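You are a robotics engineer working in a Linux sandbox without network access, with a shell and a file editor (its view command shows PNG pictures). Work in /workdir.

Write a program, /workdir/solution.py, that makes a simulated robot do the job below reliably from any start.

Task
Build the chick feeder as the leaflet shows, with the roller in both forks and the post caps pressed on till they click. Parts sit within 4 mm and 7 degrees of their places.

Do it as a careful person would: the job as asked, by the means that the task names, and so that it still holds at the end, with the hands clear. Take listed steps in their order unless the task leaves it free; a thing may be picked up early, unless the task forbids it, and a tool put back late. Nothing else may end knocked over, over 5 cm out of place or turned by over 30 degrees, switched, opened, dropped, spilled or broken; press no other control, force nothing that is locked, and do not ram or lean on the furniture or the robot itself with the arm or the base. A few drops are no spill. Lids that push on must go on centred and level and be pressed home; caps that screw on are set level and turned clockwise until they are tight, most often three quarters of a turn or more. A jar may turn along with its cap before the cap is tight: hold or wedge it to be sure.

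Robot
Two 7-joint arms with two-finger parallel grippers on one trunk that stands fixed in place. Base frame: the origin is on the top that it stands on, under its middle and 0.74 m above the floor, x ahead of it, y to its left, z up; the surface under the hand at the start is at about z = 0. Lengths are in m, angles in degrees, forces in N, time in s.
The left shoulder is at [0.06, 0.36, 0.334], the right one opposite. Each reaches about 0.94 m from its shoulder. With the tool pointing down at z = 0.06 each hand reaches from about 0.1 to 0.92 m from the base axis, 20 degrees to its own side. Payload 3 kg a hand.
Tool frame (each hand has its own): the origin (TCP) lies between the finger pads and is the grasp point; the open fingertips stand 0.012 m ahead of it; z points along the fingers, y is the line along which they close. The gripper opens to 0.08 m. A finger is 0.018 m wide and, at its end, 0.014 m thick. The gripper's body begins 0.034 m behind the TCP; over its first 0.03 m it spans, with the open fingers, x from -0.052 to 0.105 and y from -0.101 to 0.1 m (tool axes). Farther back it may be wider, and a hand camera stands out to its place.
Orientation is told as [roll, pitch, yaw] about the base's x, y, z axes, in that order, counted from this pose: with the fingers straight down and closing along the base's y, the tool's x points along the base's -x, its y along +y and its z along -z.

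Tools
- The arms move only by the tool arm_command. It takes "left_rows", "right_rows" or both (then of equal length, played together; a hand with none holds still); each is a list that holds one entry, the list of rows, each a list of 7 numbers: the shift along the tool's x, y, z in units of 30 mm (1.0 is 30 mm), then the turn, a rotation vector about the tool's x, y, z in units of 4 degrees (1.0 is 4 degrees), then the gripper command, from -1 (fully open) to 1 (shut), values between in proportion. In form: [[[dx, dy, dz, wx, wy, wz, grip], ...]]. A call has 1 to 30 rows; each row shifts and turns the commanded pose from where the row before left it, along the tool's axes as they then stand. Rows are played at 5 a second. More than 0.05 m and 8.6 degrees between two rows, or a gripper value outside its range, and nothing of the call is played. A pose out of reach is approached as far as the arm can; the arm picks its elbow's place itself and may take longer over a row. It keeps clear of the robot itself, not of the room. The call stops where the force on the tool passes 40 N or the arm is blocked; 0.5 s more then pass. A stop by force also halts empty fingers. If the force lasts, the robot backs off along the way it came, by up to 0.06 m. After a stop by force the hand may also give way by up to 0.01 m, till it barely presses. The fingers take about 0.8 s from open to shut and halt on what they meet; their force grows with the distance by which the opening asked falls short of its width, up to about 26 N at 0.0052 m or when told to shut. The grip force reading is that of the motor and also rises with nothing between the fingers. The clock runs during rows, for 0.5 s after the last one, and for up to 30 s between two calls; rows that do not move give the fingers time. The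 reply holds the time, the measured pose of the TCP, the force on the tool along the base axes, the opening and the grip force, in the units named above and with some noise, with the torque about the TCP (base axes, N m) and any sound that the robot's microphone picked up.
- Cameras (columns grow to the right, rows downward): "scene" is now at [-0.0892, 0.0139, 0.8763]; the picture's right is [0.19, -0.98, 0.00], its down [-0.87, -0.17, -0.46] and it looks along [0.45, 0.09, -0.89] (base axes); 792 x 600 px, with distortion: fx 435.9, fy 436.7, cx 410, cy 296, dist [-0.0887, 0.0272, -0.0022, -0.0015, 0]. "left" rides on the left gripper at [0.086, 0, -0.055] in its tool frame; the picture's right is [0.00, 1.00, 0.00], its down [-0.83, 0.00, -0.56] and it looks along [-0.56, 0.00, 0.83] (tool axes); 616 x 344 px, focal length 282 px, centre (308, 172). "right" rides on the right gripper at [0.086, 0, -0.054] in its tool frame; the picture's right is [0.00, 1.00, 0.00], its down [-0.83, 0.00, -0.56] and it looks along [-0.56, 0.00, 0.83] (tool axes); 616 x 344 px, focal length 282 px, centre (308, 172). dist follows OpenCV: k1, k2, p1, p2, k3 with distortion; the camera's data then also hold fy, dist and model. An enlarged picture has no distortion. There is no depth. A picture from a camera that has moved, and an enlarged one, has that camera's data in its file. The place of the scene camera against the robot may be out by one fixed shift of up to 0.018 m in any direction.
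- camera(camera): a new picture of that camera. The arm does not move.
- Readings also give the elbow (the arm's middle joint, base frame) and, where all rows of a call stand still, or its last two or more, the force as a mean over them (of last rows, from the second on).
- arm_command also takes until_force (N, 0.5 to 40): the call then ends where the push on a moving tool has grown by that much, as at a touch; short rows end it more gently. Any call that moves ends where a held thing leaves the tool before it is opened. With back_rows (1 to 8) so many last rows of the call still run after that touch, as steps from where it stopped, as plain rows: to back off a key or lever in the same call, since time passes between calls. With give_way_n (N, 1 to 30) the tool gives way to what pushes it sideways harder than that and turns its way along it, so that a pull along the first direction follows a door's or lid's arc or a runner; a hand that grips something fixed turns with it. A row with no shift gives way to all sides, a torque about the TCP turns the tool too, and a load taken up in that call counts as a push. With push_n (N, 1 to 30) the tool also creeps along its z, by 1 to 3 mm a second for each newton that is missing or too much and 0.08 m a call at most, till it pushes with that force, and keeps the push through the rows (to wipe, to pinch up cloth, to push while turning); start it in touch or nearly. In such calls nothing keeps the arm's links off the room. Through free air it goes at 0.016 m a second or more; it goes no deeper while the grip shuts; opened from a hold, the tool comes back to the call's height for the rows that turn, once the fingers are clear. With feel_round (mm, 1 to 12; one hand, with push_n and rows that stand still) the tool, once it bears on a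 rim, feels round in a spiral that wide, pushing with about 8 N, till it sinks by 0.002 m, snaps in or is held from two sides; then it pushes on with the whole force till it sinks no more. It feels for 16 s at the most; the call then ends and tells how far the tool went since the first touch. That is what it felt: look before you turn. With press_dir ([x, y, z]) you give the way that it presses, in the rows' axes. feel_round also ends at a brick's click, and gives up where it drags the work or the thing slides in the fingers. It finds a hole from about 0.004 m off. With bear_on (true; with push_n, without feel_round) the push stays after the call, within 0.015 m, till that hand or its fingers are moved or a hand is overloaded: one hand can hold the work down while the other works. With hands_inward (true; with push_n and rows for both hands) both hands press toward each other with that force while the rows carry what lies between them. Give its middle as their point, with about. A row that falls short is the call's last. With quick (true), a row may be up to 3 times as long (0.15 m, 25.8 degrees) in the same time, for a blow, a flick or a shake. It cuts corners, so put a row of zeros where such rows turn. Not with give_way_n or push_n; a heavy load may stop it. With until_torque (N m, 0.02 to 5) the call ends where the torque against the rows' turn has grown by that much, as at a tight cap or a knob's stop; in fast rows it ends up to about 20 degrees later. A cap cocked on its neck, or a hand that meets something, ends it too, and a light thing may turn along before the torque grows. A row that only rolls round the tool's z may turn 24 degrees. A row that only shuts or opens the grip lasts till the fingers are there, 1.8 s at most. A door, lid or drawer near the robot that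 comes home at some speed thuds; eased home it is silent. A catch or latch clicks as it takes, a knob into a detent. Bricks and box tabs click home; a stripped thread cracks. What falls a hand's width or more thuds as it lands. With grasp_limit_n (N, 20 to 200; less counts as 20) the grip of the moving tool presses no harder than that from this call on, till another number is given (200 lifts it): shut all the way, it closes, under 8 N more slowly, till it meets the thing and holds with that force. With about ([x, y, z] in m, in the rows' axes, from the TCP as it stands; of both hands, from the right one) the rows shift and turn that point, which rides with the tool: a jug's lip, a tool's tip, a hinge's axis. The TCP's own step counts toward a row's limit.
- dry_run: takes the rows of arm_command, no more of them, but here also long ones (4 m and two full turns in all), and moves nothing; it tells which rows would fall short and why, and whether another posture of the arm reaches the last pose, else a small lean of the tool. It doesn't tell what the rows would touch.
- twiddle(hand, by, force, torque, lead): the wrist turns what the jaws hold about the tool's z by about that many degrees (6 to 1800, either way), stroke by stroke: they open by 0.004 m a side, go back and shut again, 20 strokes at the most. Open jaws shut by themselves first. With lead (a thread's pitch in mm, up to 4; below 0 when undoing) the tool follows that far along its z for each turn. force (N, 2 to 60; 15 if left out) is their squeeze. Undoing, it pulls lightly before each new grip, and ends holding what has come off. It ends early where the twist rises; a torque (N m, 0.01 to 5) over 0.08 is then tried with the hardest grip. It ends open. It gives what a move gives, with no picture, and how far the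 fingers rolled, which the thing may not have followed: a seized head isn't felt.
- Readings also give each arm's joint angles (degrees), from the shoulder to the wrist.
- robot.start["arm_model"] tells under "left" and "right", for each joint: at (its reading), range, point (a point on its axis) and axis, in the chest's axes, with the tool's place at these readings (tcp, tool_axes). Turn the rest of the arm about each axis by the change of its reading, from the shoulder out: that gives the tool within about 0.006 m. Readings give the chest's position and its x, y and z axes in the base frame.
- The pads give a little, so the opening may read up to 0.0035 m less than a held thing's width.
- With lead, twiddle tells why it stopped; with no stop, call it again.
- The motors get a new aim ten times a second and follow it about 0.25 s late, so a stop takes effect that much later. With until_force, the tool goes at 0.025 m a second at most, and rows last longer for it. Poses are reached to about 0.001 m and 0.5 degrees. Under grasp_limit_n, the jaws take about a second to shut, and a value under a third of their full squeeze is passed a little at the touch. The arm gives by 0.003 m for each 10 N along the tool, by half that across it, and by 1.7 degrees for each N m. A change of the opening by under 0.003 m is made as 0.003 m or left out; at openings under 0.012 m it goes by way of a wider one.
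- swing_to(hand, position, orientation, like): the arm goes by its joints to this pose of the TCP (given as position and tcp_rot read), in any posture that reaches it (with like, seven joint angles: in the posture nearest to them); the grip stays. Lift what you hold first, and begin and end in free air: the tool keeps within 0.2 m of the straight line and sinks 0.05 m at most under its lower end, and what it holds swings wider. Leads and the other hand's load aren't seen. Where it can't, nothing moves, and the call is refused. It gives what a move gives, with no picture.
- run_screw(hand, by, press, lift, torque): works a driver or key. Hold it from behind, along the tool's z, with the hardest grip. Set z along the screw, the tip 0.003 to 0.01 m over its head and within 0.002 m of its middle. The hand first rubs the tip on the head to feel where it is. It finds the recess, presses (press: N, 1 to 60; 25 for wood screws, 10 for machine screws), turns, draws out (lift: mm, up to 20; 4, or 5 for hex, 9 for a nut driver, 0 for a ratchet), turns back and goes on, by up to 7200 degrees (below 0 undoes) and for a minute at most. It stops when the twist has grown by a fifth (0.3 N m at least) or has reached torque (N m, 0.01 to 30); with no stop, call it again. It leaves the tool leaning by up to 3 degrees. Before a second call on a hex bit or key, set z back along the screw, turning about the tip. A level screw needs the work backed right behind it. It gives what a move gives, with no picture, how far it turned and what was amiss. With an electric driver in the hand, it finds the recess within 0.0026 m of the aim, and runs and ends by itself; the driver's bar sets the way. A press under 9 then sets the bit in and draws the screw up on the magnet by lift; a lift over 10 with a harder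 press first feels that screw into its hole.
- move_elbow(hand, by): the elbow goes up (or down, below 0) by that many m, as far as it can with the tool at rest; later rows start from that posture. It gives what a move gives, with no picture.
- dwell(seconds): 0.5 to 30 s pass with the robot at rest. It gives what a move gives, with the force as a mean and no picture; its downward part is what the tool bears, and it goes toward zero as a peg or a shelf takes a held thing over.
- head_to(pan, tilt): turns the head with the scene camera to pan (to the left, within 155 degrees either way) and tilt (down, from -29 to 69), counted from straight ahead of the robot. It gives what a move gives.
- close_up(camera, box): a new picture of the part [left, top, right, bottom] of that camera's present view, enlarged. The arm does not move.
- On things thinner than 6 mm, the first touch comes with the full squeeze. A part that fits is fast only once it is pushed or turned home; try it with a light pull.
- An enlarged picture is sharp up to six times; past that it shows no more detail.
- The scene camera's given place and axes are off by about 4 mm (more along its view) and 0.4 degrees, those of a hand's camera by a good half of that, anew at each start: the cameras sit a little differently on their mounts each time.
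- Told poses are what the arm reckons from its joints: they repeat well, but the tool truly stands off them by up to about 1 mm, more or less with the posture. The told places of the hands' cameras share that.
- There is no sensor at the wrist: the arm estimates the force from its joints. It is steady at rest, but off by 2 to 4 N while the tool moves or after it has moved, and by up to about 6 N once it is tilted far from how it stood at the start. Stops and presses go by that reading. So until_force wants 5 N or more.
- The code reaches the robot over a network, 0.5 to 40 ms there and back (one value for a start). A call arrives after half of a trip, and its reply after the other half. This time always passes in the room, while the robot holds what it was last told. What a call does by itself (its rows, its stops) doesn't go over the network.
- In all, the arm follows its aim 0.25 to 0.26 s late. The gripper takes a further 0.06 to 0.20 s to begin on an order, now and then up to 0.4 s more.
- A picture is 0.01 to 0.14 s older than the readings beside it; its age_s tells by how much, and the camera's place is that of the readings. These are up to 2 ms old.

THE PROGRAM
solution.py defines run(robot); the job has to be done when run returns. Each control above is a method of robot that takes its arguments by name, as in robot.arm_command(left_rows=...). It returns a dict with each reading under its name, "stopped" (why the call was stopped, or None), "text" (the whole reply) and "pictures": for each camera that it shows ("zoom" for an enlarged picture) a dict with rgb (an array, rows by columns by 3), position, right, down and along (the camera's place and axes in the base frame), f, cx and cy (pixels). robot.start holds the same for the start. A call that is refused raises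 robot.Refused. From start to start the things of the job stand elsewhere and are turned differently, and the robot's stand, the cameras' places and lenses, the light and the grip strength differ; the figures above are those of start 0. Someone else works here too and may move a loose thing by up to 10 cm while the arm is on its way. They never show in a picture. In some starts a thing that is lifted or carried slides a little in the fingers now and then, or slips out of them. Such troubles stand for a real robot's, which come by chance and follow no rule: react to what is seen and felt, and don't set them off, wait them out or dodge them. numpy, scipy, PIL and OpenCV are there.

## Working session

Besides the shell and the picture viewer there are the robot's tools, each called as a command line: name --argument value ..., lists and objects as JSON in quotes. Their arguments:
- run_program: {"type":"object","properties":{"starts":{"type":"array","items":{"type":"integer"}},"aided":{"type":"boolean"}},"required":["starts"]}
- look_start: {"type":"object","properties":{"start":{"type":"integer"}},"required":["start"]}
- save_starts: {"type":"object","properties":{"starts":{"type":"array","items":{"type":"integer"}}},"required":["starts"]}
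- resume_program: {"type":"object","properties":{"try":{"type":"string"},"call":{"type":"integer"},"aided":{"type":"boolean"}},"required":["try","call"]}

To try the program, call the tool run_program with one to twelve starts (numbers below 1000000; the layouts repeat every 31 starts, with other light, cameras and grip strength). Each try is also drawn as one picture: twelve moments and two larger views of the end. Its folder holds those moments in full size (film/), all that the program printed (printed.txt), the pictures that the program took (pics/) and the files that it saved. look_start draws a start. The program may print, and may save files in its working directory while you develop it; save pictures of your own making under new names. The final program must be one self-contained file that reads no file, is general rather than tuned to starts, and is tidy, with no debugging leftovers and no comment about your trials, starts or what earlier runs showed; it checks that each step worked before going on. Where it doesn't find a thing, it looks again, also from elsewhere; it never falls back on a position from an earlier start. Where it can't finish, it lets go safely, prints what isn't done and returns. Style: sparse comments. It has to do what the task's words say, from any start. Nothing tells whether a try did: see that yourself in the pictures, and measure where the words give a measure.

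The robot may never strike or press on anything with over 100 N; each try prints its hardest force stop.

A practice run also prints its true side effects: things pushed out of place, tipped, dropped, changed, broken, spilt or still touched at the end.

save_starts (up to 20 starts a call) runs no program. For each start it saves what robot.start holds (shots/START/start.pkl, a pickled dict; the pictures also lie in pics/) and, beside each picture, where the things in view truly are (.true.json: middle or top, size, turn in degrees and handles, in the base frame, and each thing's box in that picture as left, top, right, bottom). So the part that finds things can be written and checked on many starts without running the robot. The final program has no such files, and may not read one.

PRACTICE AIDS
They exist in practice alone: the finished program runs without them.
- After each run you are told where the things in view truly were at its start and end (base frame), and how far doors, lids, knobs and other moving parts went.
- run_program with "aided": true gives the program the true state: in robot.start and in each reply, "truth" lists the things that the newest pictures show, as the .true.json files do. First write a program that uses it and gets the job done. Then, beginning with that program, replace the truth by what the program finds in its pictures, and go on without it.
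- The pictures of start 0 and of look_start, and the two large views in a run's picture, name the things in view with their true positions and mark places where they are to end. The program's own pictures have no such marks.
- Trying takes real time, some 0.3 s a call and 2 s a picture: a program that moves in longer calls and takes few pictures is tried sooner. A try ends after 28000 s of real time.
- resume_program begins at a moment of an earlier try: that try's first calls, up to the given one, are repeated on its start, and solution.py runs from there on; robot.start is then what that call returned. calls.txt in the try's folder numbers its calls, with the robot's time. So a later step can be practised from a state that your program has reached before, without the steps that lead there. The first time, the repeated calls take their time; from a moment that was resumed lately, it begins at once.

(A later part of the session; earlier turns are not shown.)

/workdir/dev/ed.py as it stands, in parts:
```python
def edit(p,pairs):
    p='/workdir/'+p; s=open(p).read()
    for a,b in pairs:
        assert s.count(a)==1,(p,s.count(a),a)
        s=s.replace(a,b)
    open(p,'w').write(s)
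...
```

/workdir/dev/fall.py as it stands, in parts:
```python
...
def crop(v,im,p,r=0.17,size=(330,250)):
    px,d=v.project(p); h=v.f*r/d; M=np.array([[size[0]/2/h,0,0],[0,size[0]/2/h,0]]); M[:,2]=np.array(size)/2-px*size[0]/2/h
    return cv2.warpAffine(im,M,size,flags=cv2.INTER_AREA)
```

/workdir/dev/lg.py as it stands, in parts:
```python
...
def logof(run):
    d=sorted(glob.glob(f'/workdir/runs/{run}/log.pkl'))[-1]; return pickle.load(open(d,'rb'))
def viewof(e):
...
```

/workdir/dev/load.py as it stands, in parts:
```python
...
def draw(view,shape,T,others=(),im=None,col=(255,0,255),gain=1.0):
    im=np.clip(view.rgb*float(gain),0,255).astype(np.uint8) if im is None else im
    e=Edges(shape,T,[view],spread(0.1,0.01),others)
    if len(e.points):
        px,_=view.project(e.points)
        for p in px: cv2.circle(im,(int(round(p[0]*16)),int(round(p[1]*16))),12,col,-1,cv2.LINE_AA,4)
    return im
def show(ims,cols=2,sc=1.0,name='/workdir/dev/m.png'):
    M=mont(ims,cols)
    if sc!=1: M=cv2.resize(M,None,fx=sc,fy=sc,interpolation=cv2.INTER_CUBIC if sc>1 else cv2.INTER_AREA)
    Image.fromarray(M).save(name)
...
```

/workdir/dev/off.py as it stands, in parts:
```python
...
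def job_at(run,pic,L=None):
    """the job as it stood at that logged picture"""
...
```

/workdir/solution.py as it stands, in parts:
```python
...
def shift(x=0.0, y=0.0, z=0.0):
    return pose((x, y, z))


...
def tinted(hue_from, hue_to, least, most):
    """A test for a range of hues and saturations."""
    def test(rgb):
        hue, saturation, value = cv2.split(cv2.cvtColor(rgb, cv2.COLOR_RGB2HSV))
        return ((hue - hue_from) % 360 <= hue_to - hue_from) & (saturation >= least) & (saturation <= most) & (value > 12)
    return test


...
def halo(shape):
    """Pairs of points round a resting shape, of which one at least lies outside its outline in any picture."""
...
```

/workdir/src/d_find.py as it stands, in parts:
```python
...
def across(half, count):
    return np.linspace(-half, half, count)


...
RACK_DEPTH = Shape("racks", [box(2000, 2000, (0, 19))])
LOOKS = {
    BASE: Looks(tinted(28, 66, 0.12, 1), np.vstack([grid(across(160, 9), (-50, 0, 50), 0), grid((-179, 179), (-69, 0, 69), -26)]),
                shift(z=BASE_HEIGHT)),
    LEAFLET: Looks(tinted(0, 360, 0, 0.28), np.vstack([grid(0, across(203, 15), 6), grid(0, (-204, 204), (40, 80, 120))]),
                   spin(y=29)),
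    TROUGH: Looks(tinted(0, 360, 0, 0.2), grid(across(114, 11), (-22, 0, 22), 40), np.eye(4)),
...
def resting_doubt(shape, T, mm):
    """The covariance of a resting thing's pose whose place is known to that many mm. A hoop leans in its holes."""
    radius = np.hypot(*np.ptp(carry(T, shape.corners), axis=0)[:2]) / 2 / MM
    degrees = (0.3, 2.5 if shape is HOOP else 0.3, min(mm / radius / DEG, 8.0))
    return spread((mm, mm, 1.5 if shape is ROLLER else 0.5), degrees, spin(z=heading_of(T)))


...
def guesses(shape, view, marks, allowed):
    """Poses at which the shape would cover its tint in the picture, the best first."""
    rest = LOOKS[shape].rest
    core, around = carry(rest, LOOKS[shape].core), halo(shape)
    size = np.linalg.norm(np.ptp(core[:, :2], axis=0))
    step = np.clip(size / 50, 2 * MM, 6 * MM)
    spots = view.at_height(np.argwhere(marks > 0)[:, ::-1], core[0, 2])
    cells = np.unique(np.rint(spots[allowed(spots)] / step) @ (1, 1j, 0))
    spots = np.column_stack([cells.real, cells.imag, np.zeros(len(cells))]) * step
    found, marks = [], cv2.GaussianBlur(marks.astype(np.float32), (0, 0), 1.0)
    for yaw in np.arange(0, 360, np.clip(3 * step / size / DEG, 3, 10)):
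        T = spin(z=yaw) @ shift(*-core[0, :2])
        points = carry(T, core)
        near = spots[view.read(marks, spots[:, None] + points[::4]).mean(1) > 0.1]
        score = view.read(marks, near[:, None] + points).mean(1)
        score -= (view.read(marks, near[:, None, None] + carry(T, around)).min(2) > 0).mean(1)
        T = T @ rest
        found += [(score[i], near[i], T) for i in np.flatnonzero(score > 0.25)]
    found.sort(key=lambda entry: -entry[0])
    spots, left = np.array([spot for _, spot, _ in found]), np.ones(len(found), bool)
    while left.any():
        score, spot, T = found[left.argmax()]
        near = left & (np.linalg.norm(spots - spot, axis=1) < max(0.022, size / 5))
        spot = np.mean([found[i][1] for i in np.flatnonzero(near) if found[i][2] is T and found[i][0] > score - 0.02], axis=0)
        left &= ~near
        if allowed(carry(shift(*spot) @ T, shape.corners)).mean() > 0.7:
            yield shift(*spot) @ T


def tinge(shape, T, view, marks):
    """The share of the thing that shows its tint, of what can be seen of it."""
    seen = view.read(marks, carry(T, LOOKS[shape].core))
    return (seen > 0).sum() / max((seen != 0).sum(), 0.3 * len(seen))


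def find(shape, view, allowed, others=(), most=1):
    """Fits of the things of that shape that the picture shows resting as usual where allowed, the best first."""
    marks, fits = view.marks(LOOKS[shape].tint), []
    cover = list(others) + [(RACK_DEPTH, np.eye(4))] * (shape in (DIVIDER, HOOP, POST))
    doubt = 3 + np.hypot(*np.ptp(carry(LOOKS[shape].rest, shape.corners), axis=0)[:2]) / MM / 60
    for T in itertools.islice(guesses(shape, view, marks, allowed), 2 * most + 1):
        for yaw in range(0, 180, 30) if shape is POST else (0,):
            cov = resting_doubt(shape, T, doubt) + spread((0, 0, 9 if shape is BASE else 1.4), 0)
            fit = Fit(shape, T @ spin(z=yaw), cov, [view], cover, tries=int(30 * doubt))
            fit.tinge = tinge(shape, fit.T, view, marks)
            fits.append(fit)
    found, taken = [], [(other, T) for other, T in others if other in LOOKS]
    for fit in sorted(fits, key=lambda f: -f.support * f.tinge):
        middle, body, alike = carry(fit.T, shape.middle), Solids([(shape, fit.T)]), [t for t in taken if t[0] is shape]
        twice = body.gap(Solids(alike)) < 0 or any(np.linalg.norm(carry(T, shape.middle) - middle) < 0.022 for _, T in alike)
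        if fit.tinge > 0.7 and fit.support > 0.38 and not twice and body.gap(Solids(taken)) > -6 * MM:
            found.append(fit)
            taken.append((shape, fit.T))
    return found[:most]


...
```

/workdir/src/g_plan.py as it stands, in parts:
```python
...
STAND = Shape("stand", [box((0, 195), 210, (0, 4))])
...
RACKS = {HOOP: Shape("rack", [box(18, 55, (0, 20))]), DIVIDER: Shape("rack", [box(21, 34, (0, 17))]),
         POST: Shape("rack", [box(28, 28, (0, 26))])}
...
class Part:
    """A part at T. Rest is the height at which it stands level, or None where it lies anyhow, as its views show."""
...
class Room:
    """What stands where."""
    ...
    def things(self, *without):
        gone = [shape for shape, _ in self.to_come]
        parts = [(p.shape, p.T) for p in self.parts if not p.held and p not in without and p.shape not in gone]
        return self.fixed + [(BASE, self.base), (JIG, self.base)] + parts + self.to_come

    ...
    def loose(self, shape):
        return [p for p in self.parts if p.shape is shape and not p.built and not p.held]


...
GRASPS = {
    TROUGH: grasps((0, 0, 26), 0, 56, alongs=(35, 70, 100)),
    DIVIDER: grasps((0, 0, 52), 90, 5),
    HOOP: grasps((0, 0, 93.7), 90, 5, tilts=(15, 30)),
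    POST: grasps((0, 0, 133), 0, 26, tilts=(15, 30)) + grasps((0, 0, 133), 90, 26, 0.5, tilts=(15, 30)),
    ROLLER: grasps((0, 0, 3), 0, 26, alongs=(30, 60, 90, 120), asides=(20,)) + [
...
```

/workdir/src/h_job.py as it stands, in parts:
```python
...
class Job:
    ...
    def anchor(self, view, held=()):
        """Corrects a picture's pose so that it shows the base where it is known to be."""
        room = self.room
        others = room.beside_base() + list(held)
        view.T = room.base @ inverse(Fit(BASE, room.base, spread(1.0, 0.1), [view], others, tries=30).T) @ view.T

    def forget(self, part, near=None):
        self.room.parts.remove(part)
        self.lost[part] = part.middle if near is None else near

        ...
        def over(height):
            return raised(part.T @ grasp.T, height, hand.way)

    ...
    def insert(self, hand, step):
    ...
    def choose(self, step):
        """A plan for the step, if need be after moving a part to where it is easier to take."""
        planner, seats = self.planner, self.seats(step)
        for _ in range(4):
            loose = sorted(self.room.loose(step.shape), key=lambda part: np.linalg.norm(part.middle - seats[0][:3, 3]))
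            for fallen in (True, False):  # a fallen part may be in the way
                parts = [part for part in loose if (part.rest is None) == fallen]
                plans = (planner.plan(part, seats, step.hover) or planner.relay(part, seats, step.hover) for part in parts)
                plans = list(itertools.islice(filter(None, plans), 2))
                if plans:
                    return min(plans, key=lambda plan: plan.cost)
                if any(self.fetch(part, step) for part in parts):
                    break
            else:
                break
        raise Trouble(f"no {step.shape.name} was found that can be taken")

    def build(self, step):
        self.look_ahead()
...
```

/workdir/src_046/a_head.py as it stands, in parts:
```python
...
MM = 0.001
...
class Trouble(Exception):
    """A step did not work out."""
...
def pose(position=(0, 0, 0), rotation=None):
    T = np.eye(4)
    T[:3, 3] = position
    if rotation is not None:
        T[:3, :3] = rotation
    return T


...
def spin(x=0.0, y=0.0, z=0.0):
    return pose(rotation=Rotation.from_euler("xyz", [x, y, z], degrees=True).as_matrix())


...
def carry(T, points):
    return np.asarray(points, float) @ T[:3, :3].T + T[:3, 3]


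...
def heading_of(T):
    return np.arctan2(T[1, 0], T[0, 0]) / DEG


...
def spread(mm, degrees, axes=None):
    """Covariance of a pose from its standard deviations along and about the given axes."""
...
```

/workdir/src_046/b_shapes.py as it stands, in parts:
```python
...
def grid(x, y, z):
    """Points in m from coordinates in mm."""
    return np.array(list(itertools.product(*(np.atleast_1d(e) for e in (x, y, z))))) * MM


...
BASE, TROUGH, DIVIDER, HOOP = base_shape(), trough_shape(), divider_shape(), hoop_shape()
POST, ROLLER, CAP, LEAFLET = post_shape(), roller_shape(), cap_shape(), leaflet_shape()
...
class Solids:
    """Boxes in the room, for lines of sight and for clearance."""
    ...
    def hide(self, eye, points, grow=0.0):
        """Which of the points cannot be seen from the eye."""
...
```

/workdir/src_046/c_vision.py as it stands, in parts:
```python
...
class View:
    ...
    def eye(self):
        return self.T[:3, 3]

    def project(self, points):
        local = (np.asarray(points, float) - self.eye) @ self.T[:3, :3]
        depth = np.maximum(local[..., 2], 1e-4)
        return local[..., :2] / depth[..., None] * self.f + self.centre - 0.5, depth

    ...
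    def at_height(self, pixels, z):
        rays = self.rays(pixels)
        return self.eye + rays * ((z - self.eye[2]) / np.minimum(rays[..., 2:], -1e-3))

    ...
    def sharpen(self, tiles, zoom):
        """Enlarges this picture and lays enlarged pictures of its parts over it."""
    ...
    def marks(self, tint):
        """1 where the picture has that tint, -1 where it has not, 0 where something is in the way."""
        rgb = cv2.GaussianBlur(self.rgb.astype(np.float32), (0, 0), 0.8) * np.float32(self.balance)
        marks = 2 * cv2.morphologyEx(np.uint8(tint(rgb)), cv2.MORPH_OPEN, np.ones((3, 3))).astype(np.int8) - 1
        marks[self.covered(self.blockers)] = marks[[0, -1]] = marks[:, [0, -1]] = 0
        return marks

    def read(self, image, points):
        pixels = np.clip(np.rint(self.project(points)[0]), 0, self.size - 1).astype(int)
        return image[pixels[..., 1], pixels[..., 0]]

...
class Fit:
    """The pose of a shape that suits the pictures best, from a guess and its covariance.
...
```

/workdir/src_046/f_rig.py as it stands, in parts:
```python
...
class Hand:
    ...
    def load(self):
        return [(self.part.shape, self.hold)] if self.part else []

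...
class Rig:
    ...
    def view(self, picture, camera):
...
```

```bash
cd /workdir/dev && cat > t74.py <<'EOF'
from fall import *
run,k=sys.argv[1].split(':'); k=int(k); L=logof(run); j=job_at(run,k-7,L)
v=viewof(L[k-7]); v.sharpen([viewof(e) for e in L[k-6:k]],2.5); j.anchor(v); room=j.room
print(room.low,room.high); ims=[]
for part in room.loose(DIVIDER):
    around=Solids(v.blockers+room.things(part)); hidden=around.hide(v.eye,carry(part.T,LOOKS[part.shape].core)).mean()
    print(fmt(part.T),hidden,tinge(part.shape,part.T,v,v.marks(LOOKS[part.shape].tint)))
    ims.append(crop(v,draw(v,DIVIDER,part.T),part.middle,0.06)); ims.append(crop(v,v.rgb,part.middle,0.06))
room.parts=[p for p in room.parts if p.shape is not DIVIDER]
for f in find(DIVIDER,v,room.on_table,room.things(),4):
    print('found',fmt(f.T),round(f.support,2),round(f.tinge,2))
p=np.array([.236,-.778,.03]); ims.append(crop(v,v.rgb,p,0.1)); ims.append(cv2.resize(v.rgb,(330,250),interpolation=cv2.INTER_AREA))
show(ims,3,1)
EOF
python t74.py 047_start139:26; head -3 ../runs/047_start139/log.txt | cut -c1-200
```

```text
[-0.088 -0.778] [0.824 0.536]
[ 279.69 -399.28    4.  ] [ 0.    0.   89.73] 0.0 1.0
[ 235.84 -777.59    4.  ] [  0.     0.   -96.07] 0.9 0.0
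found [ 279.42 -399.23    4.47] [ -0.04  -0.   -90.47] 0.67 1.0
found [-27.07 534.96   3.58] [-0.05  0.   85.5 ] 0.52 0.75
  #29 t=65 swing r {} [385.3 -111.2 150.7] F [-1.3, -0.6, -2.5] w 0.0799  ['posture off 8: [21.7, -3.4, 16.1, 154.3, 0.2, 29.3, -52.4] vs [ 13.  -4.  25. 154.   2.  29. -53.]']
  #30 t=68 swing r {} [412.5 -110.4 152.2] F [-2.0, -0.2, -2.4] w 0.0799  ['posture off 24: [22.6, -0.4, 12.8, 150.4, 0.2, 30.0, -144.6] vs [  -2.   -0.   37.  150.    1.   30. -145.]']
SURVEY t=85 base [385.3 -110.4 37.8][-0.0 0.0 90.1] ['t', 'd', 'h', 'h', 'h', 'h', 'h', 'p', 'p', 'r', 'c', 'c', 'd'] {'left': '[0.4 0.3 -0.8][-0.1 0.1 0.1]', 'right': '[1.3 -1.1 -2.9][-0.2 0.0 -0.1]'
```

View /workdir/dev/m.png

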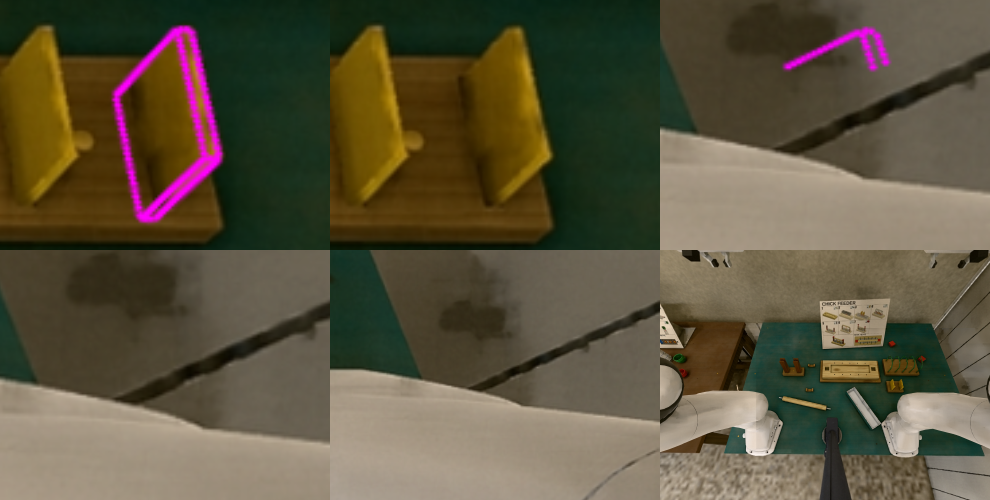

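```bash
cd /workdir/dev && cat > t75.py <<'EOF'
from fall import *
run=sys.argv[1]; L=logof(run); j=job_at(run,20,L); room=j.room
v=viewof(L[0]); v.sharpen([viewof(e) for e in L[1:7]],2.5); j.anchor(v); v.balance=j.rig.balance['scene']; print(v.balance)
room.parts=[]; room.fixed=room.fixed[:2]
marks=v.marks(LOOKS[DIVIDER].tint)
for T in itertools.islice(guesses(DIVIDER,v,marks,room.on_table),8):
    f=Fit(DIVIDER,T,resting_doubt(DIVIDER,T,4)+spread((0,0,1.4),0),[v],room.things()+[(RACK_DEPTH,np.eye(4))],tries=120)
    print(fmt(T),'->',fmt(f.T),round(f.support,2),round(tinge(DIVIDER,f.T,v,marks),2))
p=np.array(eval(sys.argv[2]))*MM
m=np.dstack([np.uint8((marks>0)*255)]*3)
show([crop(v,v.rgb,p,0.1),crop(v,m,p,0.1)]+[cv2.resize(viewof(e).rgb,(330,250)) for e in L[15:22] if e['cam']!='scene' and not e['tag']],3,1)
EOF
python t75.py 047_start139 "(280,-375,30)"; sed -n 1,120p ../src/c_vision.py
```

```text
[0.891 1.    1.151]
[ 280. -364.    4.] [ 0.    0.   93.76] -> [ 286.04 -363.52    4.36] [ 0.03  0.   90.34] 0.66 1.0
[ 275. -413.    4.] [ 0.    0.   85.94] -> [ 285.07 -413.46    4.82] [ 0.03  0.01 89.74] 0.69 1.0
[ 376. -426.    4.] [  0.     0.   132.82] -> [ 368.65 -427.12    3.52] [ -0.09   0.01 130.32] 0.24 0.6
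[288. 532.   4.] [  0.     0.   -94.36] -> [285.83 537.94   4.41] [  0.01  -0.03 -97.32] 0.11 0.9
[ 370. -392.    4.] [   0.      0.   -125.61] -> [ 368.58 -396.53    4.21] [  -0.      0.08 -134.04] 0.44 0.45
[320. 528.   4.] [ 0.    0.   85.94] -> [323.47 526.27   4.08] [ 0.01 -0.01 89.32] 0.06 1.0
[ 380. -486.    4.] [ 0.    0.   46.88] -> [ 372.42 -488.42    3.54] [ 0.02 -0.11 40.88] 0.57 0.15
[ 254. -407.    4.] [ 0.    0.   46.88] -> [ 254.14 -406.51    3.94] [-0.    0.03 39.71] 0.33 0.85


# ---------------------------------------------------------------- pictures and edge fitting

GAMMA = 2.2


class View:
    """A picture without distortion, with its camera's pose and what stood in the way."""

    def __init__(self, picture, camera, mend=None, blockers=(), balance=1.0):
        self.camera, self.blockers, self.balance = camera, list(blockers), balance
        self.f, self.centre = picture["f"], np.array([picture["cx"], picture["cy"]])
        rgb = np.ascontiguousarray(picture["rgb"])
        if "dist" in picture:
            lens = np.array([[self.f, 0, self.centre[0]], [0, picture["fy"], self.centre[1]], [0, 0, 1]])
            plain = lens.copy()
            plain[1, 1] = self.f
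            rgb = cv2.undistort(rgb, lens, np.asarray(picture["dist"], float), None, plain)
        self.rgb = rgb
        self.size = np.array(rgb.shape[1::-1])
        axes = np.column_stack([picture[k] for k in ("right", "down", "along")])
        self.told = pose(picture["position"], Rotation.from_matrix(axes).as_matrix())
        self.T = self.told if mend is None else self.told @ mend
        self._smooth = None

    @property
    def eye(self):
        return self.T[:3, 3]

    def project(self, points):
        local = (np.asarray(points, float) - self.eye) @ self.T[:3, :3]
        depth = np.maximum(local[..., 2], 1e-4)
        return local[..., :2] / depth[..., None] * self.f + self.centre - 0.5, depth

    def rays(self, pixels):
        flat = (np.asarray(pixels, float) + 0.5 - self.centre) / self.f
        return np.concatenate([flat, np.ones_like(flat[..., :1])], -1) @ self.T[:3, :3].T

    def at_height(self, pixels, z):
        rays = self.rays(pixels)
        return self.eye + rays * ((z - self.eye[2]) / np.minimum(rays[..., 2:], -1e-3))

    def shows(self, pixels, margin=2):
        return ((pixels > margin) & (pixels < self.size - 1 - margin)).all(-1)

    def sharpen(self, tiles, zoom):
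        """Enlarges this picture and lays enlarged pictures of its parts over it."""
        self.f, self.centre, self.size = self.f * zoom, self.centre * zoom, (self.size * zoom).astype(int)
        whole = cv2.resize(self.rgb, tuple(self.size), interpolation=cv2.INTER_CUBIC)
        self.rgb = whole.copy()
        for tile in tiles:
            corners = (tile.size - 1) * np.array([[0, 0], [1, 0], [1, 1], [0, 1]])
            there = self.project(self.eye + tile.rays(corners))[0]
            warp = cv2.getPerspectiveTransform(np.float32(corners), np.float32(there))
            patch = cv2.warpPerspective(tile.rgb, warp, tuple(self.size))
            inside = cv2.warpPerspective(np.ones(tile.size[::-1], np.float32), warp, tuple(self.size)) > 0.999
            self.rgb[inside] = np.minimum(patch[inside] * (whole[inside].mean() / patch[inside].mean()), 255)

    def covered(self, things):
        mask = np.zeros(self.size[::-1], np.uint8)
        for shape, T in things:
            for corners in carry(T, shape.corners).reshape(-1, 8, 3):
                pixels, depth = self.project(corners)
                if depth.min() > 5 * MM:
                    cv2.fillConvexPoly(mask, cv2.convexHull(pixels.astype(np.int32)), 1)
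        return mask > 0

    def marks(self, tint):
        """1 where the picture has that tint, -1 where it has not, 0 where something is in the way."""
        rgb = cv2.GaussianBlur(self.rgb.astype(np.float32), (0, 0), 0.8) * np.float32(self.balance)
        marks = 2 * cv2.morphologyEx(np.uint8(tint(rgb)), cv2.MORPH_OPEN, np.ones((3, 3))).astype(np.int8) - 1
        marks[self.covered(self.blockers)] = marks[[0, -1]] = marks[:, [0, -1]] = 0
        return marks

    def read(self, image, points):
        pixels = np.clip(np.rint(self.project(points)[0]), 0, self.size - 1).astype(int)
        return image[pixels[..., 1], pixels[..., 0]]

    def sample(self, pixels):
        """Brightness and two colour differences at a grid of pixels."""
        if self._smooth is None:
            mix = np.array([[0.3, 0.5, 0.2], [0.9, -0.9, 0.0], [0.3, 0.3, -0.6]], np.float32)
            self._smooth = cv2.GaussianBlur((self.rgb.astype(np.float32) / 255) ** GAMMA, (0, 0), 0.8) @ mix.T
        pixels = pixels.astype(np.float32)
        return cv2.remap(self._smooth, pixels[..., 0], pixels[..., 1], cv2.INTER_LINEAR,
                         borderMode=cv2.BORDER_REPLICATE)


class Edges:
    """The colour steps that pictures show across the visible edges of a shape at one pose.

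    A nudge has two more numbers here: how much wider than it is the outline seems, in m and in pixels.
    """

    PEAKS = 5
    SWELL = np.array([0.15 * MM, 0.3])

    def __init__(self, shape, T, views, cov, others=()):
        own, rest = Solids([(shape, T)]), list(others)
        found = [self.gather(shape, T, view, cov, own, Solids(rest + view.blockers)) for view in views]
        counts = [len(f[0]) for f in found]
        self.view = np.repeat(np.arange(len(views)), counts)
        self.slope, self.steps, self.strength, self.grain, self.weight, self.line, self.points = (
            np.concatenate(column) for column in zip(*found))

    def gather(self, shape, T, view, cov, own, rest):
        points, tangent = carry(T, shape.spots), shape.tangent @ T[:3, :3].T
        normal = unit(np.cross(tangent, points - view.eye))
        points = points + normal * shape.radius[:, None]
        normal = unit(np.cross(tangent, points - view.eye))
        sight = unit(points - view.eye)
        pixels, depth = view.project(points)
        length = np.linalg.norm(np.cross(tangent, sight), axis=1)
        keep = view.shows(pixels) & (length > 0.15)
        index = np.flatnonzero(keep)
        probe = points[index] + (normal * np.sign(shape.radius)[:, None] - 2 * sight)[index] * (
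            0.42 * np.abs(shape.radius[index, None]))
        index = index[~own.hide(view.eye, probe, -0.15 * MM) & ~rest.hide(view.eye, points[index] - sight[index] * MM)]
        if not len(index):
```

View /workdir/dev/m.png

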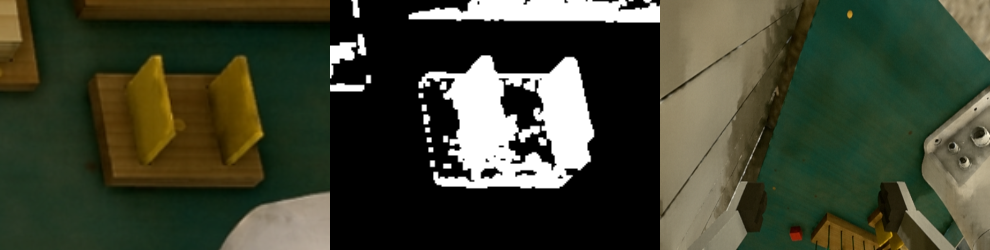

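```bash
cd /workdir && du -sh runs; df -h . | tail -1; grep -h "^SURVEY" runs/0{27,29,3,4}*/log.txt | sed "s/.*\] \[\('.*'\)\] {.*/\1/; s/[', ]//g" | sort | uniq -c | sort -rn; cd dev; cat > t76.py <<'EOF'
from fall import *
runs=sorted(d.split('/')[-2] for p in ('027','029','032','033','034','038','044','046','047') for d in glob.glob(f'/workdir/runs/{p}_*/log.pkl'))
out=[]
for run in runs:
    try:
        L=logof(run); st=pickle.load(open(sorted(glob.glob(f'/workdir/runs/{run}/state_*.pkl'),key=lambda f:int(re.findall(r'state_(\d+)',f)[0]))[0],'rb'))
    except Exception as e: print(run,e); continue
    v=viewof(L[0]); v.sharpen([viewof(e) for e in L[1:7]],2.5); v.balance=st['balance']['scene']; v.T=v.told@st['mounts']['mend']['scene']
    out.append(dict(run=run,rgb=cv2.imencode('.png',v.rgb)[1],view={k:x for k,x in vars(v).items() if k not in('rgb','blockers','_smooth')},hands=L[0]['hands'],low=st['low'],high=st['high'],base=st['base'],
       parts=[(p['shape'],p['T']) for p in st['parts']],leaf=[T for n,T in st['fixed'] if n=='leaflet'],e0={k:x for k,x in L[0].items()}))
pickle.dump(out,open('/tmp/over.pkl','wb')); print(len(out))
EOF
time python t76.py
```

```text
23G	runs
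/dev/vda        252G   25G   58G  30% /
    130 tddhhhhhpprcc
      7 tddhhhhhppccr
      2 tdhhhhhpprccd
      2 tddhhhhpprcch
032_start28 list index out of range
93
real	1m39.638s
user	1m48.230s
sys	0m5.763s
```

```bash
cd /workdir/dev && cat > ov.py <<'EOF'
from fall import *
D=pickle.load(open('/tmp/over.pkl','rb'))
def load(d):
    v=viewof(d['e0']); vars(v).update(d['view']); v.rgb=cv2.imdecode(d['rgb'],1); v._smooth=None
    v.blockers+=[(LEAFLET,T) for T in d['leaf']]
    room=Room([],d['low'],d['high']); room.base=d['base']; room.fixed=[x for T in d['leaf'] for x in ((LEAFLET,T),(STAND,T@spin(y=-29)))]
    return v,room
EOF
cat > t77.py <<'EOF'
from ov import *
rows=[]
for d in D:
    v,room=load(d); rgb=cv2.GaussianBlur(v.rgb.astype(np.float32),(0,0),0.8)*np.float32(v.balance); hsv=cv2.cvtColor(rgb,cv2.COLOR_RGB2HSV)
    Ts=[T for n,T in d['parts'] if n=='divider' and abs(T[1,3])<0.7]
    a=np.vstack([v.read(hsv,carry(T,grid(0,across(18,7),(25,32,40,47,52)))) for T in Ts])
    pts=np.vstack([carry(pose((*T[:2,3],0))@spin(z=heading_of(T)),grid(across(18,10),across(30,12),16)) for T in Ts])
    pts=pts[~Solids([(DIVIDER,T) for T in Ts]+v.blockers).hide(v.eye,pts,3*MM)]; b=v.read(hsv,pts)
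    rows.append(np.r_[np.percentile(a[:,0],(10,50,90)),np.percentile(a[:,1],(10,50)),np.percentile(b[:,0],(50,90)),np.percentile(b[:,1],(50,90))])
rows=np.array(rows); np.set_printoptions(precision=2,suppress=True,linewidth=150)
print('div hue 10 50 90, sat 10 50 | rack hue 50 90, sat 50 90')
for p in (0,5,25,50,75,95,100): print(p,np.percentile(rows,p,axis=0))
print(np.sort(rows[:,0]-rows[:,6])[:10])
for i in np.argsort(-rows[:,5])[:6]: print(D[i]['run'],rows[i])
for i in np.argsort(rows[:,0])[:4]: print(D[i]['run'],rows[i])
EOF
time python t77.py
```

```text
div hue 10 50 90, sat 10 50 | rack hue 50 90, sat 50 90
0 [43.41 46.8  48.02  0.63  0.73 39.63 40.34  0.69  0.78]
5 [45.51 47.8  48.59  0.69  0.85 40.22 41.06  0.72  0.82]
25 [46.51 48.15 49.07  0.79  0.88 40.81 41.62  0.76  0.87]
50 [46.89 48.52 49.38  0.85  0.93 41.15 42.12  0.79  0.9 ]
75 [47.38 48.83 49.66  0.92  0.96 41.71 42.79  0.81  0.92]
95 [47.89 49.39 50.27  0.97  0.99 42.72 44.39  0.87  0.96]
100 [48.2  50.04 52.21  0.98  0.99 42.99 47.37  0.92  0.98]
[0.09 0.48 2.44 2.49 2.5  2.63 2.7  2.74 3.25 3.27]
033_start65 [47.66 49.13 50.07  0.96  0.98 42.99 44.18  0.86  0.96]
047_start139 [47.07 47.93 48.95  0.98  0.99 42.9  43.82  0.88  0.94]
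046_start139 [47.24 49.01 50.02  0.96  0.98 42.87 43.42  0.85  0.94]
034_start65 [47.21 48.88 50.08  0.97  0.99 42.79 43.94  0.86  0.96]
032_start29 [47.77 49.64 50.41  0.85  0.91 42.78 45.33  0.82  0.91]
029_start15 [46.93 49.34 52.21  0.76  0.96 42.68 46.84  0.92  0.98]
033_start69 [43.41 47.91 48.57  0.69  0.85 40.04 40.91  0.73  0.82]
044_start121 [44.06 47.09 48.12  0.63  0.73 40.59 41.43  0.72  0.82]
044_start132 [44.8  46.8  48.02  0.65  0.82 41.36 42.06  0.86  0.95]
038_start100 [45.02 48.22 49.5   0.75  0.88 40.4  41.16  0.81  0.89]
real	0m18.598s
user	0m17.345s
sys	0m2.691s
```

```bash
cd /workdir/dev && cat > t78.py <<'EOF'
from ov import *
import solution as S
res={}
for d in D:
    v,room=load(d); Ts=[T for n,T in d['parts'] if n=='divider' and abs(T[1,3])<0.7]
    for h in (43,44,45,46):
        LOOKS[DIVIDER].tint=tinted(h,64,0.5,1)
        marks=v.marks(LOOKS[DIVIDER].tint); rest=LOOKS[DIVIDER].rest
        sc=[]
        for T in Ts:
            T=shift(*T[:2,3],0)@spin(z=heading_of(T)); m=cv2.GaussianBlur(marks.astype(np.float32),(0,0),1.0)
            sc.append(v.read(m,carry(T@rest,LOOKS[DIVIDER].core)).mean()-(v.read(m,carry(T,halo(DIVIDER))).min(1)>0).mean())
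        res.setdefault(h,[]).append((min(sc),min(tinge(DIVIDER,T,v,marks) for T in Ts)))
for h,r in res.items(): r=np.array(r); print(h,np.round(np.sort(r[:,0])[:10],2),np.round(np.sort(r[:,1])[:6],2))
EOF
time python t78.py
```

```text
43 [0.58 0.61 0.61 0.62 0.69 0.69 0.69 0.74 0.75 0.75] [0.75 0.75 0.9  0.9  0.95 0.95]
44 [0.34 0.58 0.61 0.64 0.73 0.79 0.81 0.81 0.81 0.81] [0.65 0.75 0.75 0.8  0.9  0.94]
45 [0.14 0.33 0.37 0.42 0.53 0.61 0.65 0.68 0.69 0.69] [0.6  0.65 0.7  0.7  0.7  0.75]
46 [-0.    0.16  0.16  0.18  0.19  0.27  0.29  0.3   0.32  0.32] [0.55 0.56 0.6  0.6  0.65 0.65]
real	0m59.844s
user	0m51.648s
sys	0m11.210s
```

```bash
cd /workdir/dev && cat > t79.py <<'EOF'
from ov import *
for d in D:
  if d['run'] in sys.argv[1:]:
    v,room=load(d); print(d['run'],[(n,fmt(T)) for n,T in d['parts'] if n=='divider'])
    marks=v.marks(LOOKS[DIVIDER].tint)
    for T in itertools.islice(guesses(DIVIDER,v,marks,room.on_table),6):
        f=Fit(DIVIDER,T,resting_doubt(DIVIDER,T,3.8)+spread((0,0,1.4),0),[v],room.things()+[(RACK_DEPTH,np.eye(4))],tries=114)
        print('  ',fmt(T),'->',fmt(f.T),round(f.support,2),round(tinge(DIVIDER,f.T,v,marks),2))
    print([fmt(f.T) for f in find(DIVIDER,v,room.on_table,room.things(),2)])
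EOF
grep -l "'t', 'd', 'h'" ../runs/0{27,29,3,4}*/log.txt;  grep -l "'c', 'c', 'h'\]" ../runs/0{27,29,3,4}*/log.txt; python t79.py 047_start139 046_start139 033_start65
```

```text
../runs/032_start29/log.txt
../runs/047_start139/log.txt
../runs/035_start2/log.txt
../runs/042_start113/log.txt
033_start65 [('divider', '[ 229.68 -349.15    4.  ] [  0.     0.   -90.09]'), ('divider', '[ 229.73 -299.35    4.  ] [ 0.    0.   89.99]')]
   [ 228. -348.    4.] [  0.     0.   -86.54] -> [ 229.53 -349.05    4.13] [ -0.01   0.01 -90.14] 0.64 1.0
   [296. 580.   4.] [ 0.    0.   93.76] -> [296.37 579.93   4.03] [-0.   -0.   94.07] 0.04 1.0
   [ 230. -302.    4.] [ 0.    0.   93.76] -> [ 229.64 -299.29    3.85] [ 0.    0.03 89.92] 0.64 1.0
   [270. 580.   4.] [ 0.    0.   85.94] -> [271.41 581.41   4.26] [ 0.01  0.01 83.35] 0.05 1.0
   [ 206. -298.    4.] [   0.      0.   -149.05] -> [ 206.   -299.61    4.08] [  -0.01   -0.01 -135.4 ] 0.28 0.85
   [ 326. -366.    4.] [  0.     0.   132.82] -> [ 329.27 -360.3     3.85] [ -0.     0.01 131.49] 0.21 0.55
['[ 229.64 -299.29    3.85] [ 0.    0.03 89.92]', '[ 229.53 -349.05    4.13] [ -0.01   0.01 -90.14]']
046_start139 [('divider', '[ 280.06 -349.92    4.  ] [ 0.    0.   90.05]'), ('divider', '[ 279.83 -399.74    4.  ] [ 0.    0.   89.64]')]
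   [ 280.  -348.4    4. ] [ 0.    0.   85.94] -> [ 279.89 -349.84    4.06] [ 0.   -0.01 90.1 ] 0.68 1.0
   [ 277.5 -400.5    4. ] [  0.     0.   -86.54] -> [ 279.69 -399.71    4.08] [  0.     0.01 -90.38] 0.68 1.0
   [ 374. -370.    4.] [  0.     0.   -55.29] -> [ 376.95 -366.37    3.93] [ -0.03  -0.01 -56.64] 0.2 0.55
   [ 368. -410.    4.] [  0.     0.   -31.85] -> [ 365.43 -415.08    4.14] [  0.14  -0.01 -36.98] 0.29 0.55
   [ 260. -352.    4.] [  0.     0.   -70.92] -> [ 260.45 -354.94    4.22] [  0.01   0.02 -76.27] 0.18 0.9
   [ 374. -448.    4.] [ 0.    0.   46.88] -> [ 379.61 -442.95    4.08] [ 0.   -0.02 44.54] 0.42 0.2
['[ 279.69 -399.71    4.08] [  0.     0.01 -90.38]', '[ 279.89 -349.84    4.06] [ 0.   -0.01 90.1 ]']
047_start139 [('divider', '[ 279.69 -399.28    4.  ] [ 0.    0.   89.73]'), ('divider', '[ 235.84 -777.59    4.  ] [  0.     0.   -96.07]')]
   [ 270. -400.    4.] [ 0.    0.   85.94] -> [ 279.59 -399.3     4.67] [ 0.03 -0.01 89.69] 0.71 1.0
   [ 268. -352.    4.] [ 0.    0.   78.13] -> [ 269.02 -351.67    4.01] [ 0.01 -0.01 74.87] 0.31 1.0
   [306. 530.   4.] [ 0.    0.   85.94] -> [308.37 529.99   4.18] [ 0.01  0.   89.32] 0.04 1.0
   [ 369. -410.    4.] [  0.     0.   -47.48] -> [ 361.96 -412.35    3.56] [  0.1   -0.01 -48.62] 0.26 0.65
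   [ 362. -376.    4.] [ 0.    0.   54.69] -> [ 361.22 -381.32    4.34] [ 0.01 -0.08 46.37] 0.43 0.45
   [276. 532.   4.] [   0.      0.   -102.17] -> [275.4  535.49   4.31] [   0.     -0.02 -107.04] 0.13 0.94
['[ 279.6  -399.31    4.66] [ 0.03 -0.01 89.7 ]']
```

```bash
cd /workdir && python - <<'EOF'
import sys; sys.path.insert(0,'dev')
from ed import *
edit('src/d_find.py',[
('''        if allowed(carry(shift(*spot) @ T, shape.corners)).mean() > 0.7:
            yield shift(*spot) @ T
''','''        T = shift(*spot) @ T
        behind = view.at_height(view.project(carry(T, LOOKS[shape].core))[0], 0.0)
        if min(allowed(points).mean() for points in (carry(T, shape.corners), behind)) > 0.7:
            yield T
'''),
('''        for yaw in range(0, 180, 30) if shape is POST else (0,):
            cov = resting_doubt(shape, T, doubt) + spread((0, 0, 9 if shape is BASE else 1.4), 0)
            fit = Fit(shape, T @ spin(z=yaw), cov, [view], cover, tries=int(30 * doubt))
            fit.tinge = tinge(shape, fit.T, view, marks)
            fits.append(fit)
''','''        yaws = range(0, 180, 30) if shape is POST else (0,)
        for mm in (doubt, 2.5 * doubt):
            cov = resting_doubt(shape, T, mm) + spread((0, 0, 9 if shape is BASE else 1.4), 0)
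            tried = [Fit(shape, T @ spin(z=yaw), cov, [view], cover, tries=int(30 * mm)) for yaw in yaws]
            for fit in tried:
                fit.tinge = tinge(shape, fit.T, view, marks)
            fits += tried
            if tried[0].tinge < 0.7 or max(fit.support for fit in tried) > 0.5:
                break
''')])
edit('src/h_job.py',[('''            else:
                break
        raise Trouble(f"no {step''','''            else:
                break
        for part in self.room.loose(step.shape):
            self.forget(part)
        raise Trouble(f"no {step''')])
EOF
dev/build.sh dev/dbg.py; cd dev; cat > t80.py <<'EOF'
from ov import *
import time
a,b=map(int,sys.argv[1:3])
N={TROUGH:1,DIVIDER:2,HOOP:5,POST:2,ROLLER:1,CAP:2}; low={}; t=time.time()
for d in D[a::b]:
    v,room=load(d); msg=[]
    if not find(LEAFLET,v,room.on_table): msg.append('no leaflet')
    for shape in GRASPS:
        fits=find(shape,v,room.on_table,room.things(),N[shape]); known=[T for n,T in d['parts'] if n==shape.name]
        for f in fits:
            room.parts.append(Part(shape,f.T,LOOKS[shape].rest[2,3])); rack=pose((*f.T[:2,3],0))@spin(z=heading_of(f.T))
            if shape in RACKS: room.fixed.append((RACKS[shape],rack))
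            e=min(np.linalg.norm((f.T-T)[:2,3]) for T in known)
            if e>0.004: msg.append('%s off %.0f %s %.2f'%(shape.name,e*1000,np.round(f.T[:2,3]*1000),f.support))
            low.setdefault(shape.name,[]).append(f.support)
        if len(fits)<N[shape]: msg.append('%s %d'%(shape.name,len(fits)))
    if msg: print(d['run'],msg,flush=True)
print({k:np.round(np.sort(x)[:4],2) for k,x in low.items()},(time.time()-t)/len(D[a::b]))
EOF
(python t80.py 0 2 > /tmp/o0 2>&1 & python t80.py 1 2 > /tmp/o1 2>&1; wait); cat /tmp/o0 /tmp/o1
```

```text
Still running in the background as job /tmp/bash_jobs.1000/2bd730aca01f (pid 16819).
```

```bash
cd /workdir/dev && cat t66.py; python t66.py 047_start137:41 | cut -c1-200
```

```text
from fall import *
import warnings; warnings.simplefilter('ignore')
ims=[]
for a in sys.argv[1:]:
    run,i=a.split(':'); i=int(i); L=logof(run); j=job_at(run,i,L); v=viewof(L[i]); e=L[i]
    c=[p for p in j.room.parts if p.held] or [p for p in j.room.parts if not p.built and p.T[2,2]<0.9 and p.shape is HOOP]; p=c[0]
    f=Fit(p.shape,p.T,tumbled_doubt(p.shape,p.T,3.0),[v],j.room.things(p)); print(a,e['tag'],'%.2f'%f.support,'%.0f'%f.extent,'tinge %.2f'%tinge(p.shape,f.T,v,v.marks(LOOKS[p.shape].tint)),np.round(offset(p.T,f.T)/([MM]*3+[DEG]*3),1))
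    ims.append(draw(v,p.shape,p.T))
show(ims,2,0.8)Traceback (most recent call last):
  File "/workdir/dev/t66.py", line 6, in <module>
    c=[p for p in j.room.parts if p.held] or [p for p in j.room.parts if not p.built and p.T[2,2]<0.9 and p.shape is HOOP]; p=c[0]
                                                                                                                              ~^^^
IndexError: list index out of range
```

View /workdir/dev/m.png

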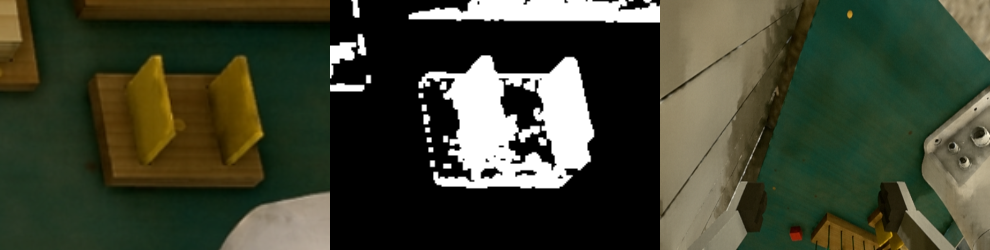

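```bash
cd /workdir/dev && sed -i 's/or \[p for p in j.room.parts if not p.built and p.T\[2,2\]<0.9 and p.shape is HOOP\]/or sorted((p for p in j.room.parts if not p.built and p.shape.name in e["tag"]),key=lambda p:np.linalg.norm(p.middle-v.eye-0.15*v.T[:3,2]))/' t66.py && python t66.py 047_start137:41 047_start137:52 | cut -c1-200; cat /tmp/o0 /tmp/o1
```

```text
047_start137:41 pick divider 0.73 12 tinge 1.00 [ 1.5 -1.9 -0.6  0.3 -0.3  0.8]
047_start137:52 pick divider 0.67 12 tinge 1.00 [ 1.6 -1.7 -0.6  0.1 -1.4  0.2]
027_start10 ['no leaflet', 'hoop off 4 [ 416. -322.] 0.58']
027_start14 ['post off 10 [375. 580.] 0.71', 'post off 9 [375. 505.] 0.71']
027_start4 ['no leaflet', 'divider off 5 [ 280. -250.] 0.63', 'divider off 5 [ 280. -300.] 0.61', 'hoop off 7 [ 416. -247.] 0.68', 'hoop off 7 [ 416. -292.] 0.67', 'hoop off 8 [ 416. -380.] 0.66', 'hoop off 7 [ 415. -335.] 0.63', 'hoop off 8 [ 417. -425.] 0.57', 'post off 4 [375. 305.] 0.66', 'post off 5 [374. 381.] 0.64', 'cap off 5 [486. -83.] 0.62']
027_start6 ['no leaflet', 'cap 1']
027_start8 ['divider off 4 [ 279. -200.] 0.65', 'hoop off 5 [ 415. -148.] 0.72', 'hoop off 6 [ 416. -237.] 0.66', 'hoop off 6 [ 416. -192.] 0.65', 'hoop off 7 [ 416. -280.] 0.65', 'hoop off 7 [ 417. -325.] 0.54', 'post off 6 [374. 480.] 0.68', 'post off 5 [374. 405.] 0.63', 'cap off 5 [ 263. -419.] 0.75', 'cap off 7 [ 622. -267.] 0.75']
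029_start11 ['no leaflet']
029_start13 ['no leaflet', 'cap 0']
029_start16 ['divider off 5 [ 229. -299.] 0.71', 'divider off 5 [ 229. -349.] 0.69', 'hoop off 7 [ 365. -297.] 0.75', 'hoop off 8 [ 365. -386.] 0.72', 'hoop off 8 [ 364. -341.] 0.69', 'hoop off 9 [ 365. -430.] 0.69', 'hoop off 10 [ 366. -475.] 0.55', 'cap 1']
029_start18 ['hoop off 4 [ 414. -135.] 0.73', 'hoop off 4 [414. -47.] 0.71', 'hoop off 4 [ 415. -224.] 0.63', 'post off 9 [374. 580.] 0.67', 'post off 8 [374. 505.] 0.66']
029_start20 ['no leaflet']
032_start17 ['divider off 4 [ 280. -300.] 0.71', 'divider off 4 [ 280. -250.] 0.67', 'hoop off 6 [ 416. -246.] 0.69', 'hoop off 6 [ 415. -290.] 0.68', 'hoop off 6 [ 417. -336.] 0.67', 'hoop off 7 [ 417. -379.] 0.66', 'hoop off 8 [ 417. -423.] 0.62', 'post off 5 [374. 381.] 0.72', 'post off 5 [374. 306.] 0.67', 'cap off 5 [ 305. -407.] 0.75']
032_start23 ['no leaflet', 'hoop off 5 [ 415. -147.] 0.76', 'hoop off 5 [ 416. -236.] 0.74', 'hoop off 6 [ 416. -281.] 0.71', 'hoop off 5 [ 415. -191.] 0.71', 'hoop off 6 [ 416. -324.] 0.62', 'post off 6 [375. 480.] 0.74', 'post off 6 [375. 405.] 0.67']
032_start25 ['no leaflet', 'hoop off 4 [ 416. -180.] 0.70', 'hoop off 6 [413. -90.] 0.67', 'hoop off 4 [ 416. -224.] 0.61', 'post off 6 [373. 579.] 0.70', 'post off 5 [373. 505.] 0.68', 'roller 0']
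032_start27 ['trough off 4 [185. 121.] 0.73', 'divider off 5 [ 279. -200.] 0.67', 'divider off 5 [ 279. -150.] 0.64', 'hoop off 7 [ 416. -280.] 0.76', 'hoop off 7 [ 415. -191.] 0.69', 'hoop off 7 [ 416. -236.] 0.67', 'hoop off 7 [ 414. -147.] 0.67', 'hoop off 8 [ 415. -324.] 0.61', 'post off 13 [374. 481.] 0.74', 'post off 11 [374. 406.] 0.67', 'roller off 6 [340. 337.] 0.68', 'cap off 7 [ 521. -311.] 0.73']
032_start30 ['no leaflet', 'hoop off 4 [ 415. -480.] 0.61', 'hoop off 5 [ 415. -523.] 0.49', 'cap 1']
033_start62 ['no leaflet']
033_start64 ['no leaflet']
033_start66 ['no leaflet', 'cap 1']
033_start69 ['no leaflet']
033_start82 ['no leaflet']
034_start67 ['no leaflet', 'cap 1']
034_start71 ['no leaflet', 'cap 1']
034_start73 ['no leaflet']
034_start75 ['no leaflet', 'cap 0']
034_start77 ['no leaflet']
034_start82 ['no leaflet']
038_start101 ['no leaflet']
038_start103 ['no leaflet']
038_start105 ['no leaflet']
038_start107 ['no leaflet']
038_start109 ['no leaflet', 'cap 1']
044_start122 ['no leaflet']
044_start124 ['no leaflet']
044_start126 ['no leaflet']
044_start128 ['no leaflet', 'cap 1']
044_start130 ['no leaflet', 'cap 1']
027_start13 ['no leaflet', 'cap 0']
027_start3 ['divider off 7 [ 229. -350.] 0.66', 'divider off 7 [ 229. -300.] 0.61', 'hoop off 9 [ 364. -385.] 0.71', 'hoop off 8 [ 365. -298.] 0.70', 'hoop off 10 [ 365. -430.] 0.67', 'hoop off 8 [ 365. -342.] 0.66', 'hoop off 10 [ 365. -474.] 0.53', 'post off 9 [325. 332.] 0.66', 'post off 8 [325. 256.] 0.64', 'cap off 8 [ 474. -249.] 0.70']
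027_start5 ['no leaflet', 'cap 1']
027_start7 ['no leaflet', 'hoop off 22 [ 414. -206.] 0.49']
027_start9 ['no leaflet', 'cap 1']
029_start12 ['hoop off 5 [ 415. -235.] 0.69', 'hoop off 5 [ 415. -147.] 0.68', 'hoop off 5 [ 416. -281.] 0.65', 'hoop off 5 [ 415. -191.] 0.65', 'hoop off 5 [ 415. -324.] 0.58', 'post off 9 [375. 481.] 0.70', 'post off 8 [376. 406.] 0.66', 'roller off 4 [342. 337.] 0.67']
029_start15 ['divider off 7 [ 280. -400.] 0.77', 'divider off 7 [ 279. -350.] 0.72', 'hoop off 11 [ 415. -521.] 0.72', 'hoop off 10 [ 415. -434.] 0.71', 'hoop off 9 [ 415. -346.] 0.68', 'hoop off 11 [ 416. -479.] 0.66', 'hoop off 9 [ 415. -391.] 0.65', 'post off 8 [374. 282.] 0.64', 'post off 7 [374. 207.] 0.62', 'roller off 5 [169. 157.] 0.69', 'cap off 11 [ 605. -414.] 0.83', 'cap off 11 [ 480. -589.] 0.74']
029_start17 ['no leaflet', 'divider off 4 [ 280. -300.] 0.69', 'hoop off 6 [ 417. -336.] 0.69', 'hoop off 6 [ 416. -247.] 0.67', 'hoop off 7 [ 417. -379.] 0.67', 'hoop off 6 [ 415. -289.] 0.66', 'hoop off 7 [ 417. -423.] 0.62', 'post off 5 [374. 381.] 0.70', 'post off 4 [374. 306.] 0.65', 'cap off 5 [ 305. -407.] 0.74']
029_start19 ['no leaflet']
029_start21 ['no leaflet']
032_start22 ['post off 5 [374. 580.] 0.69', 'post off 4 [374. 505.] 0.65', 'roller off 4 [340. 437.] 0.84']
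032_start24 ['hoop off 4 [ 415. -235.] 0.70', 'hoop off 4 [ 415. -191.] 0.70', 'hoop off 6 [ 416. -147.] 0.65', 'hoop off 4 [ 416. -324.] 0.53', 'post off 8 [376. 481.] 0.68', 'post off 7 [376. 406.] 0.64']
032_start26 ['roller 0']
032_start29 ['no leaflet', 'divider off 12 [ 279. -150.] 0.68']
033_start59 ['no leaflet']
033_start63 ['no leaflet']
033_start65 ['no leaflet']
033_start68 ['no leaflet', 'cap 1']
033_start81 ['no leaflet']
034_start65 ['no leaflet']
034_start70 ['no leaflet']
034_start72 ['no leaflet']
034_start74 ['no leaflet']
034_start76 ['no leaflet']
034_start78 ['no leaflet', 'cap 1']
038_start100 ['no leaflet']
038_start102 ['no leaflet', 'cap 1']
038_start104 ['no leaflet']
038_start106 ['no leaflet', 'cap 0']
038_start108 ['no leaflet']
038_start110 ['no leaflet']
044_start121 ['no leaflet']
044_start123 ['no leaflet', 'cap 1']
044_start125 ['no leaflet']
044_start127 ['no leaflet']
044_start129 ['no leaflet', 'cap 1']
044_start131 ['no leaflet']
046_start135 ['no leaflet']
046_start137 ['no leaflet', 'cap 0']
046_start139 ['no leaflet']
```

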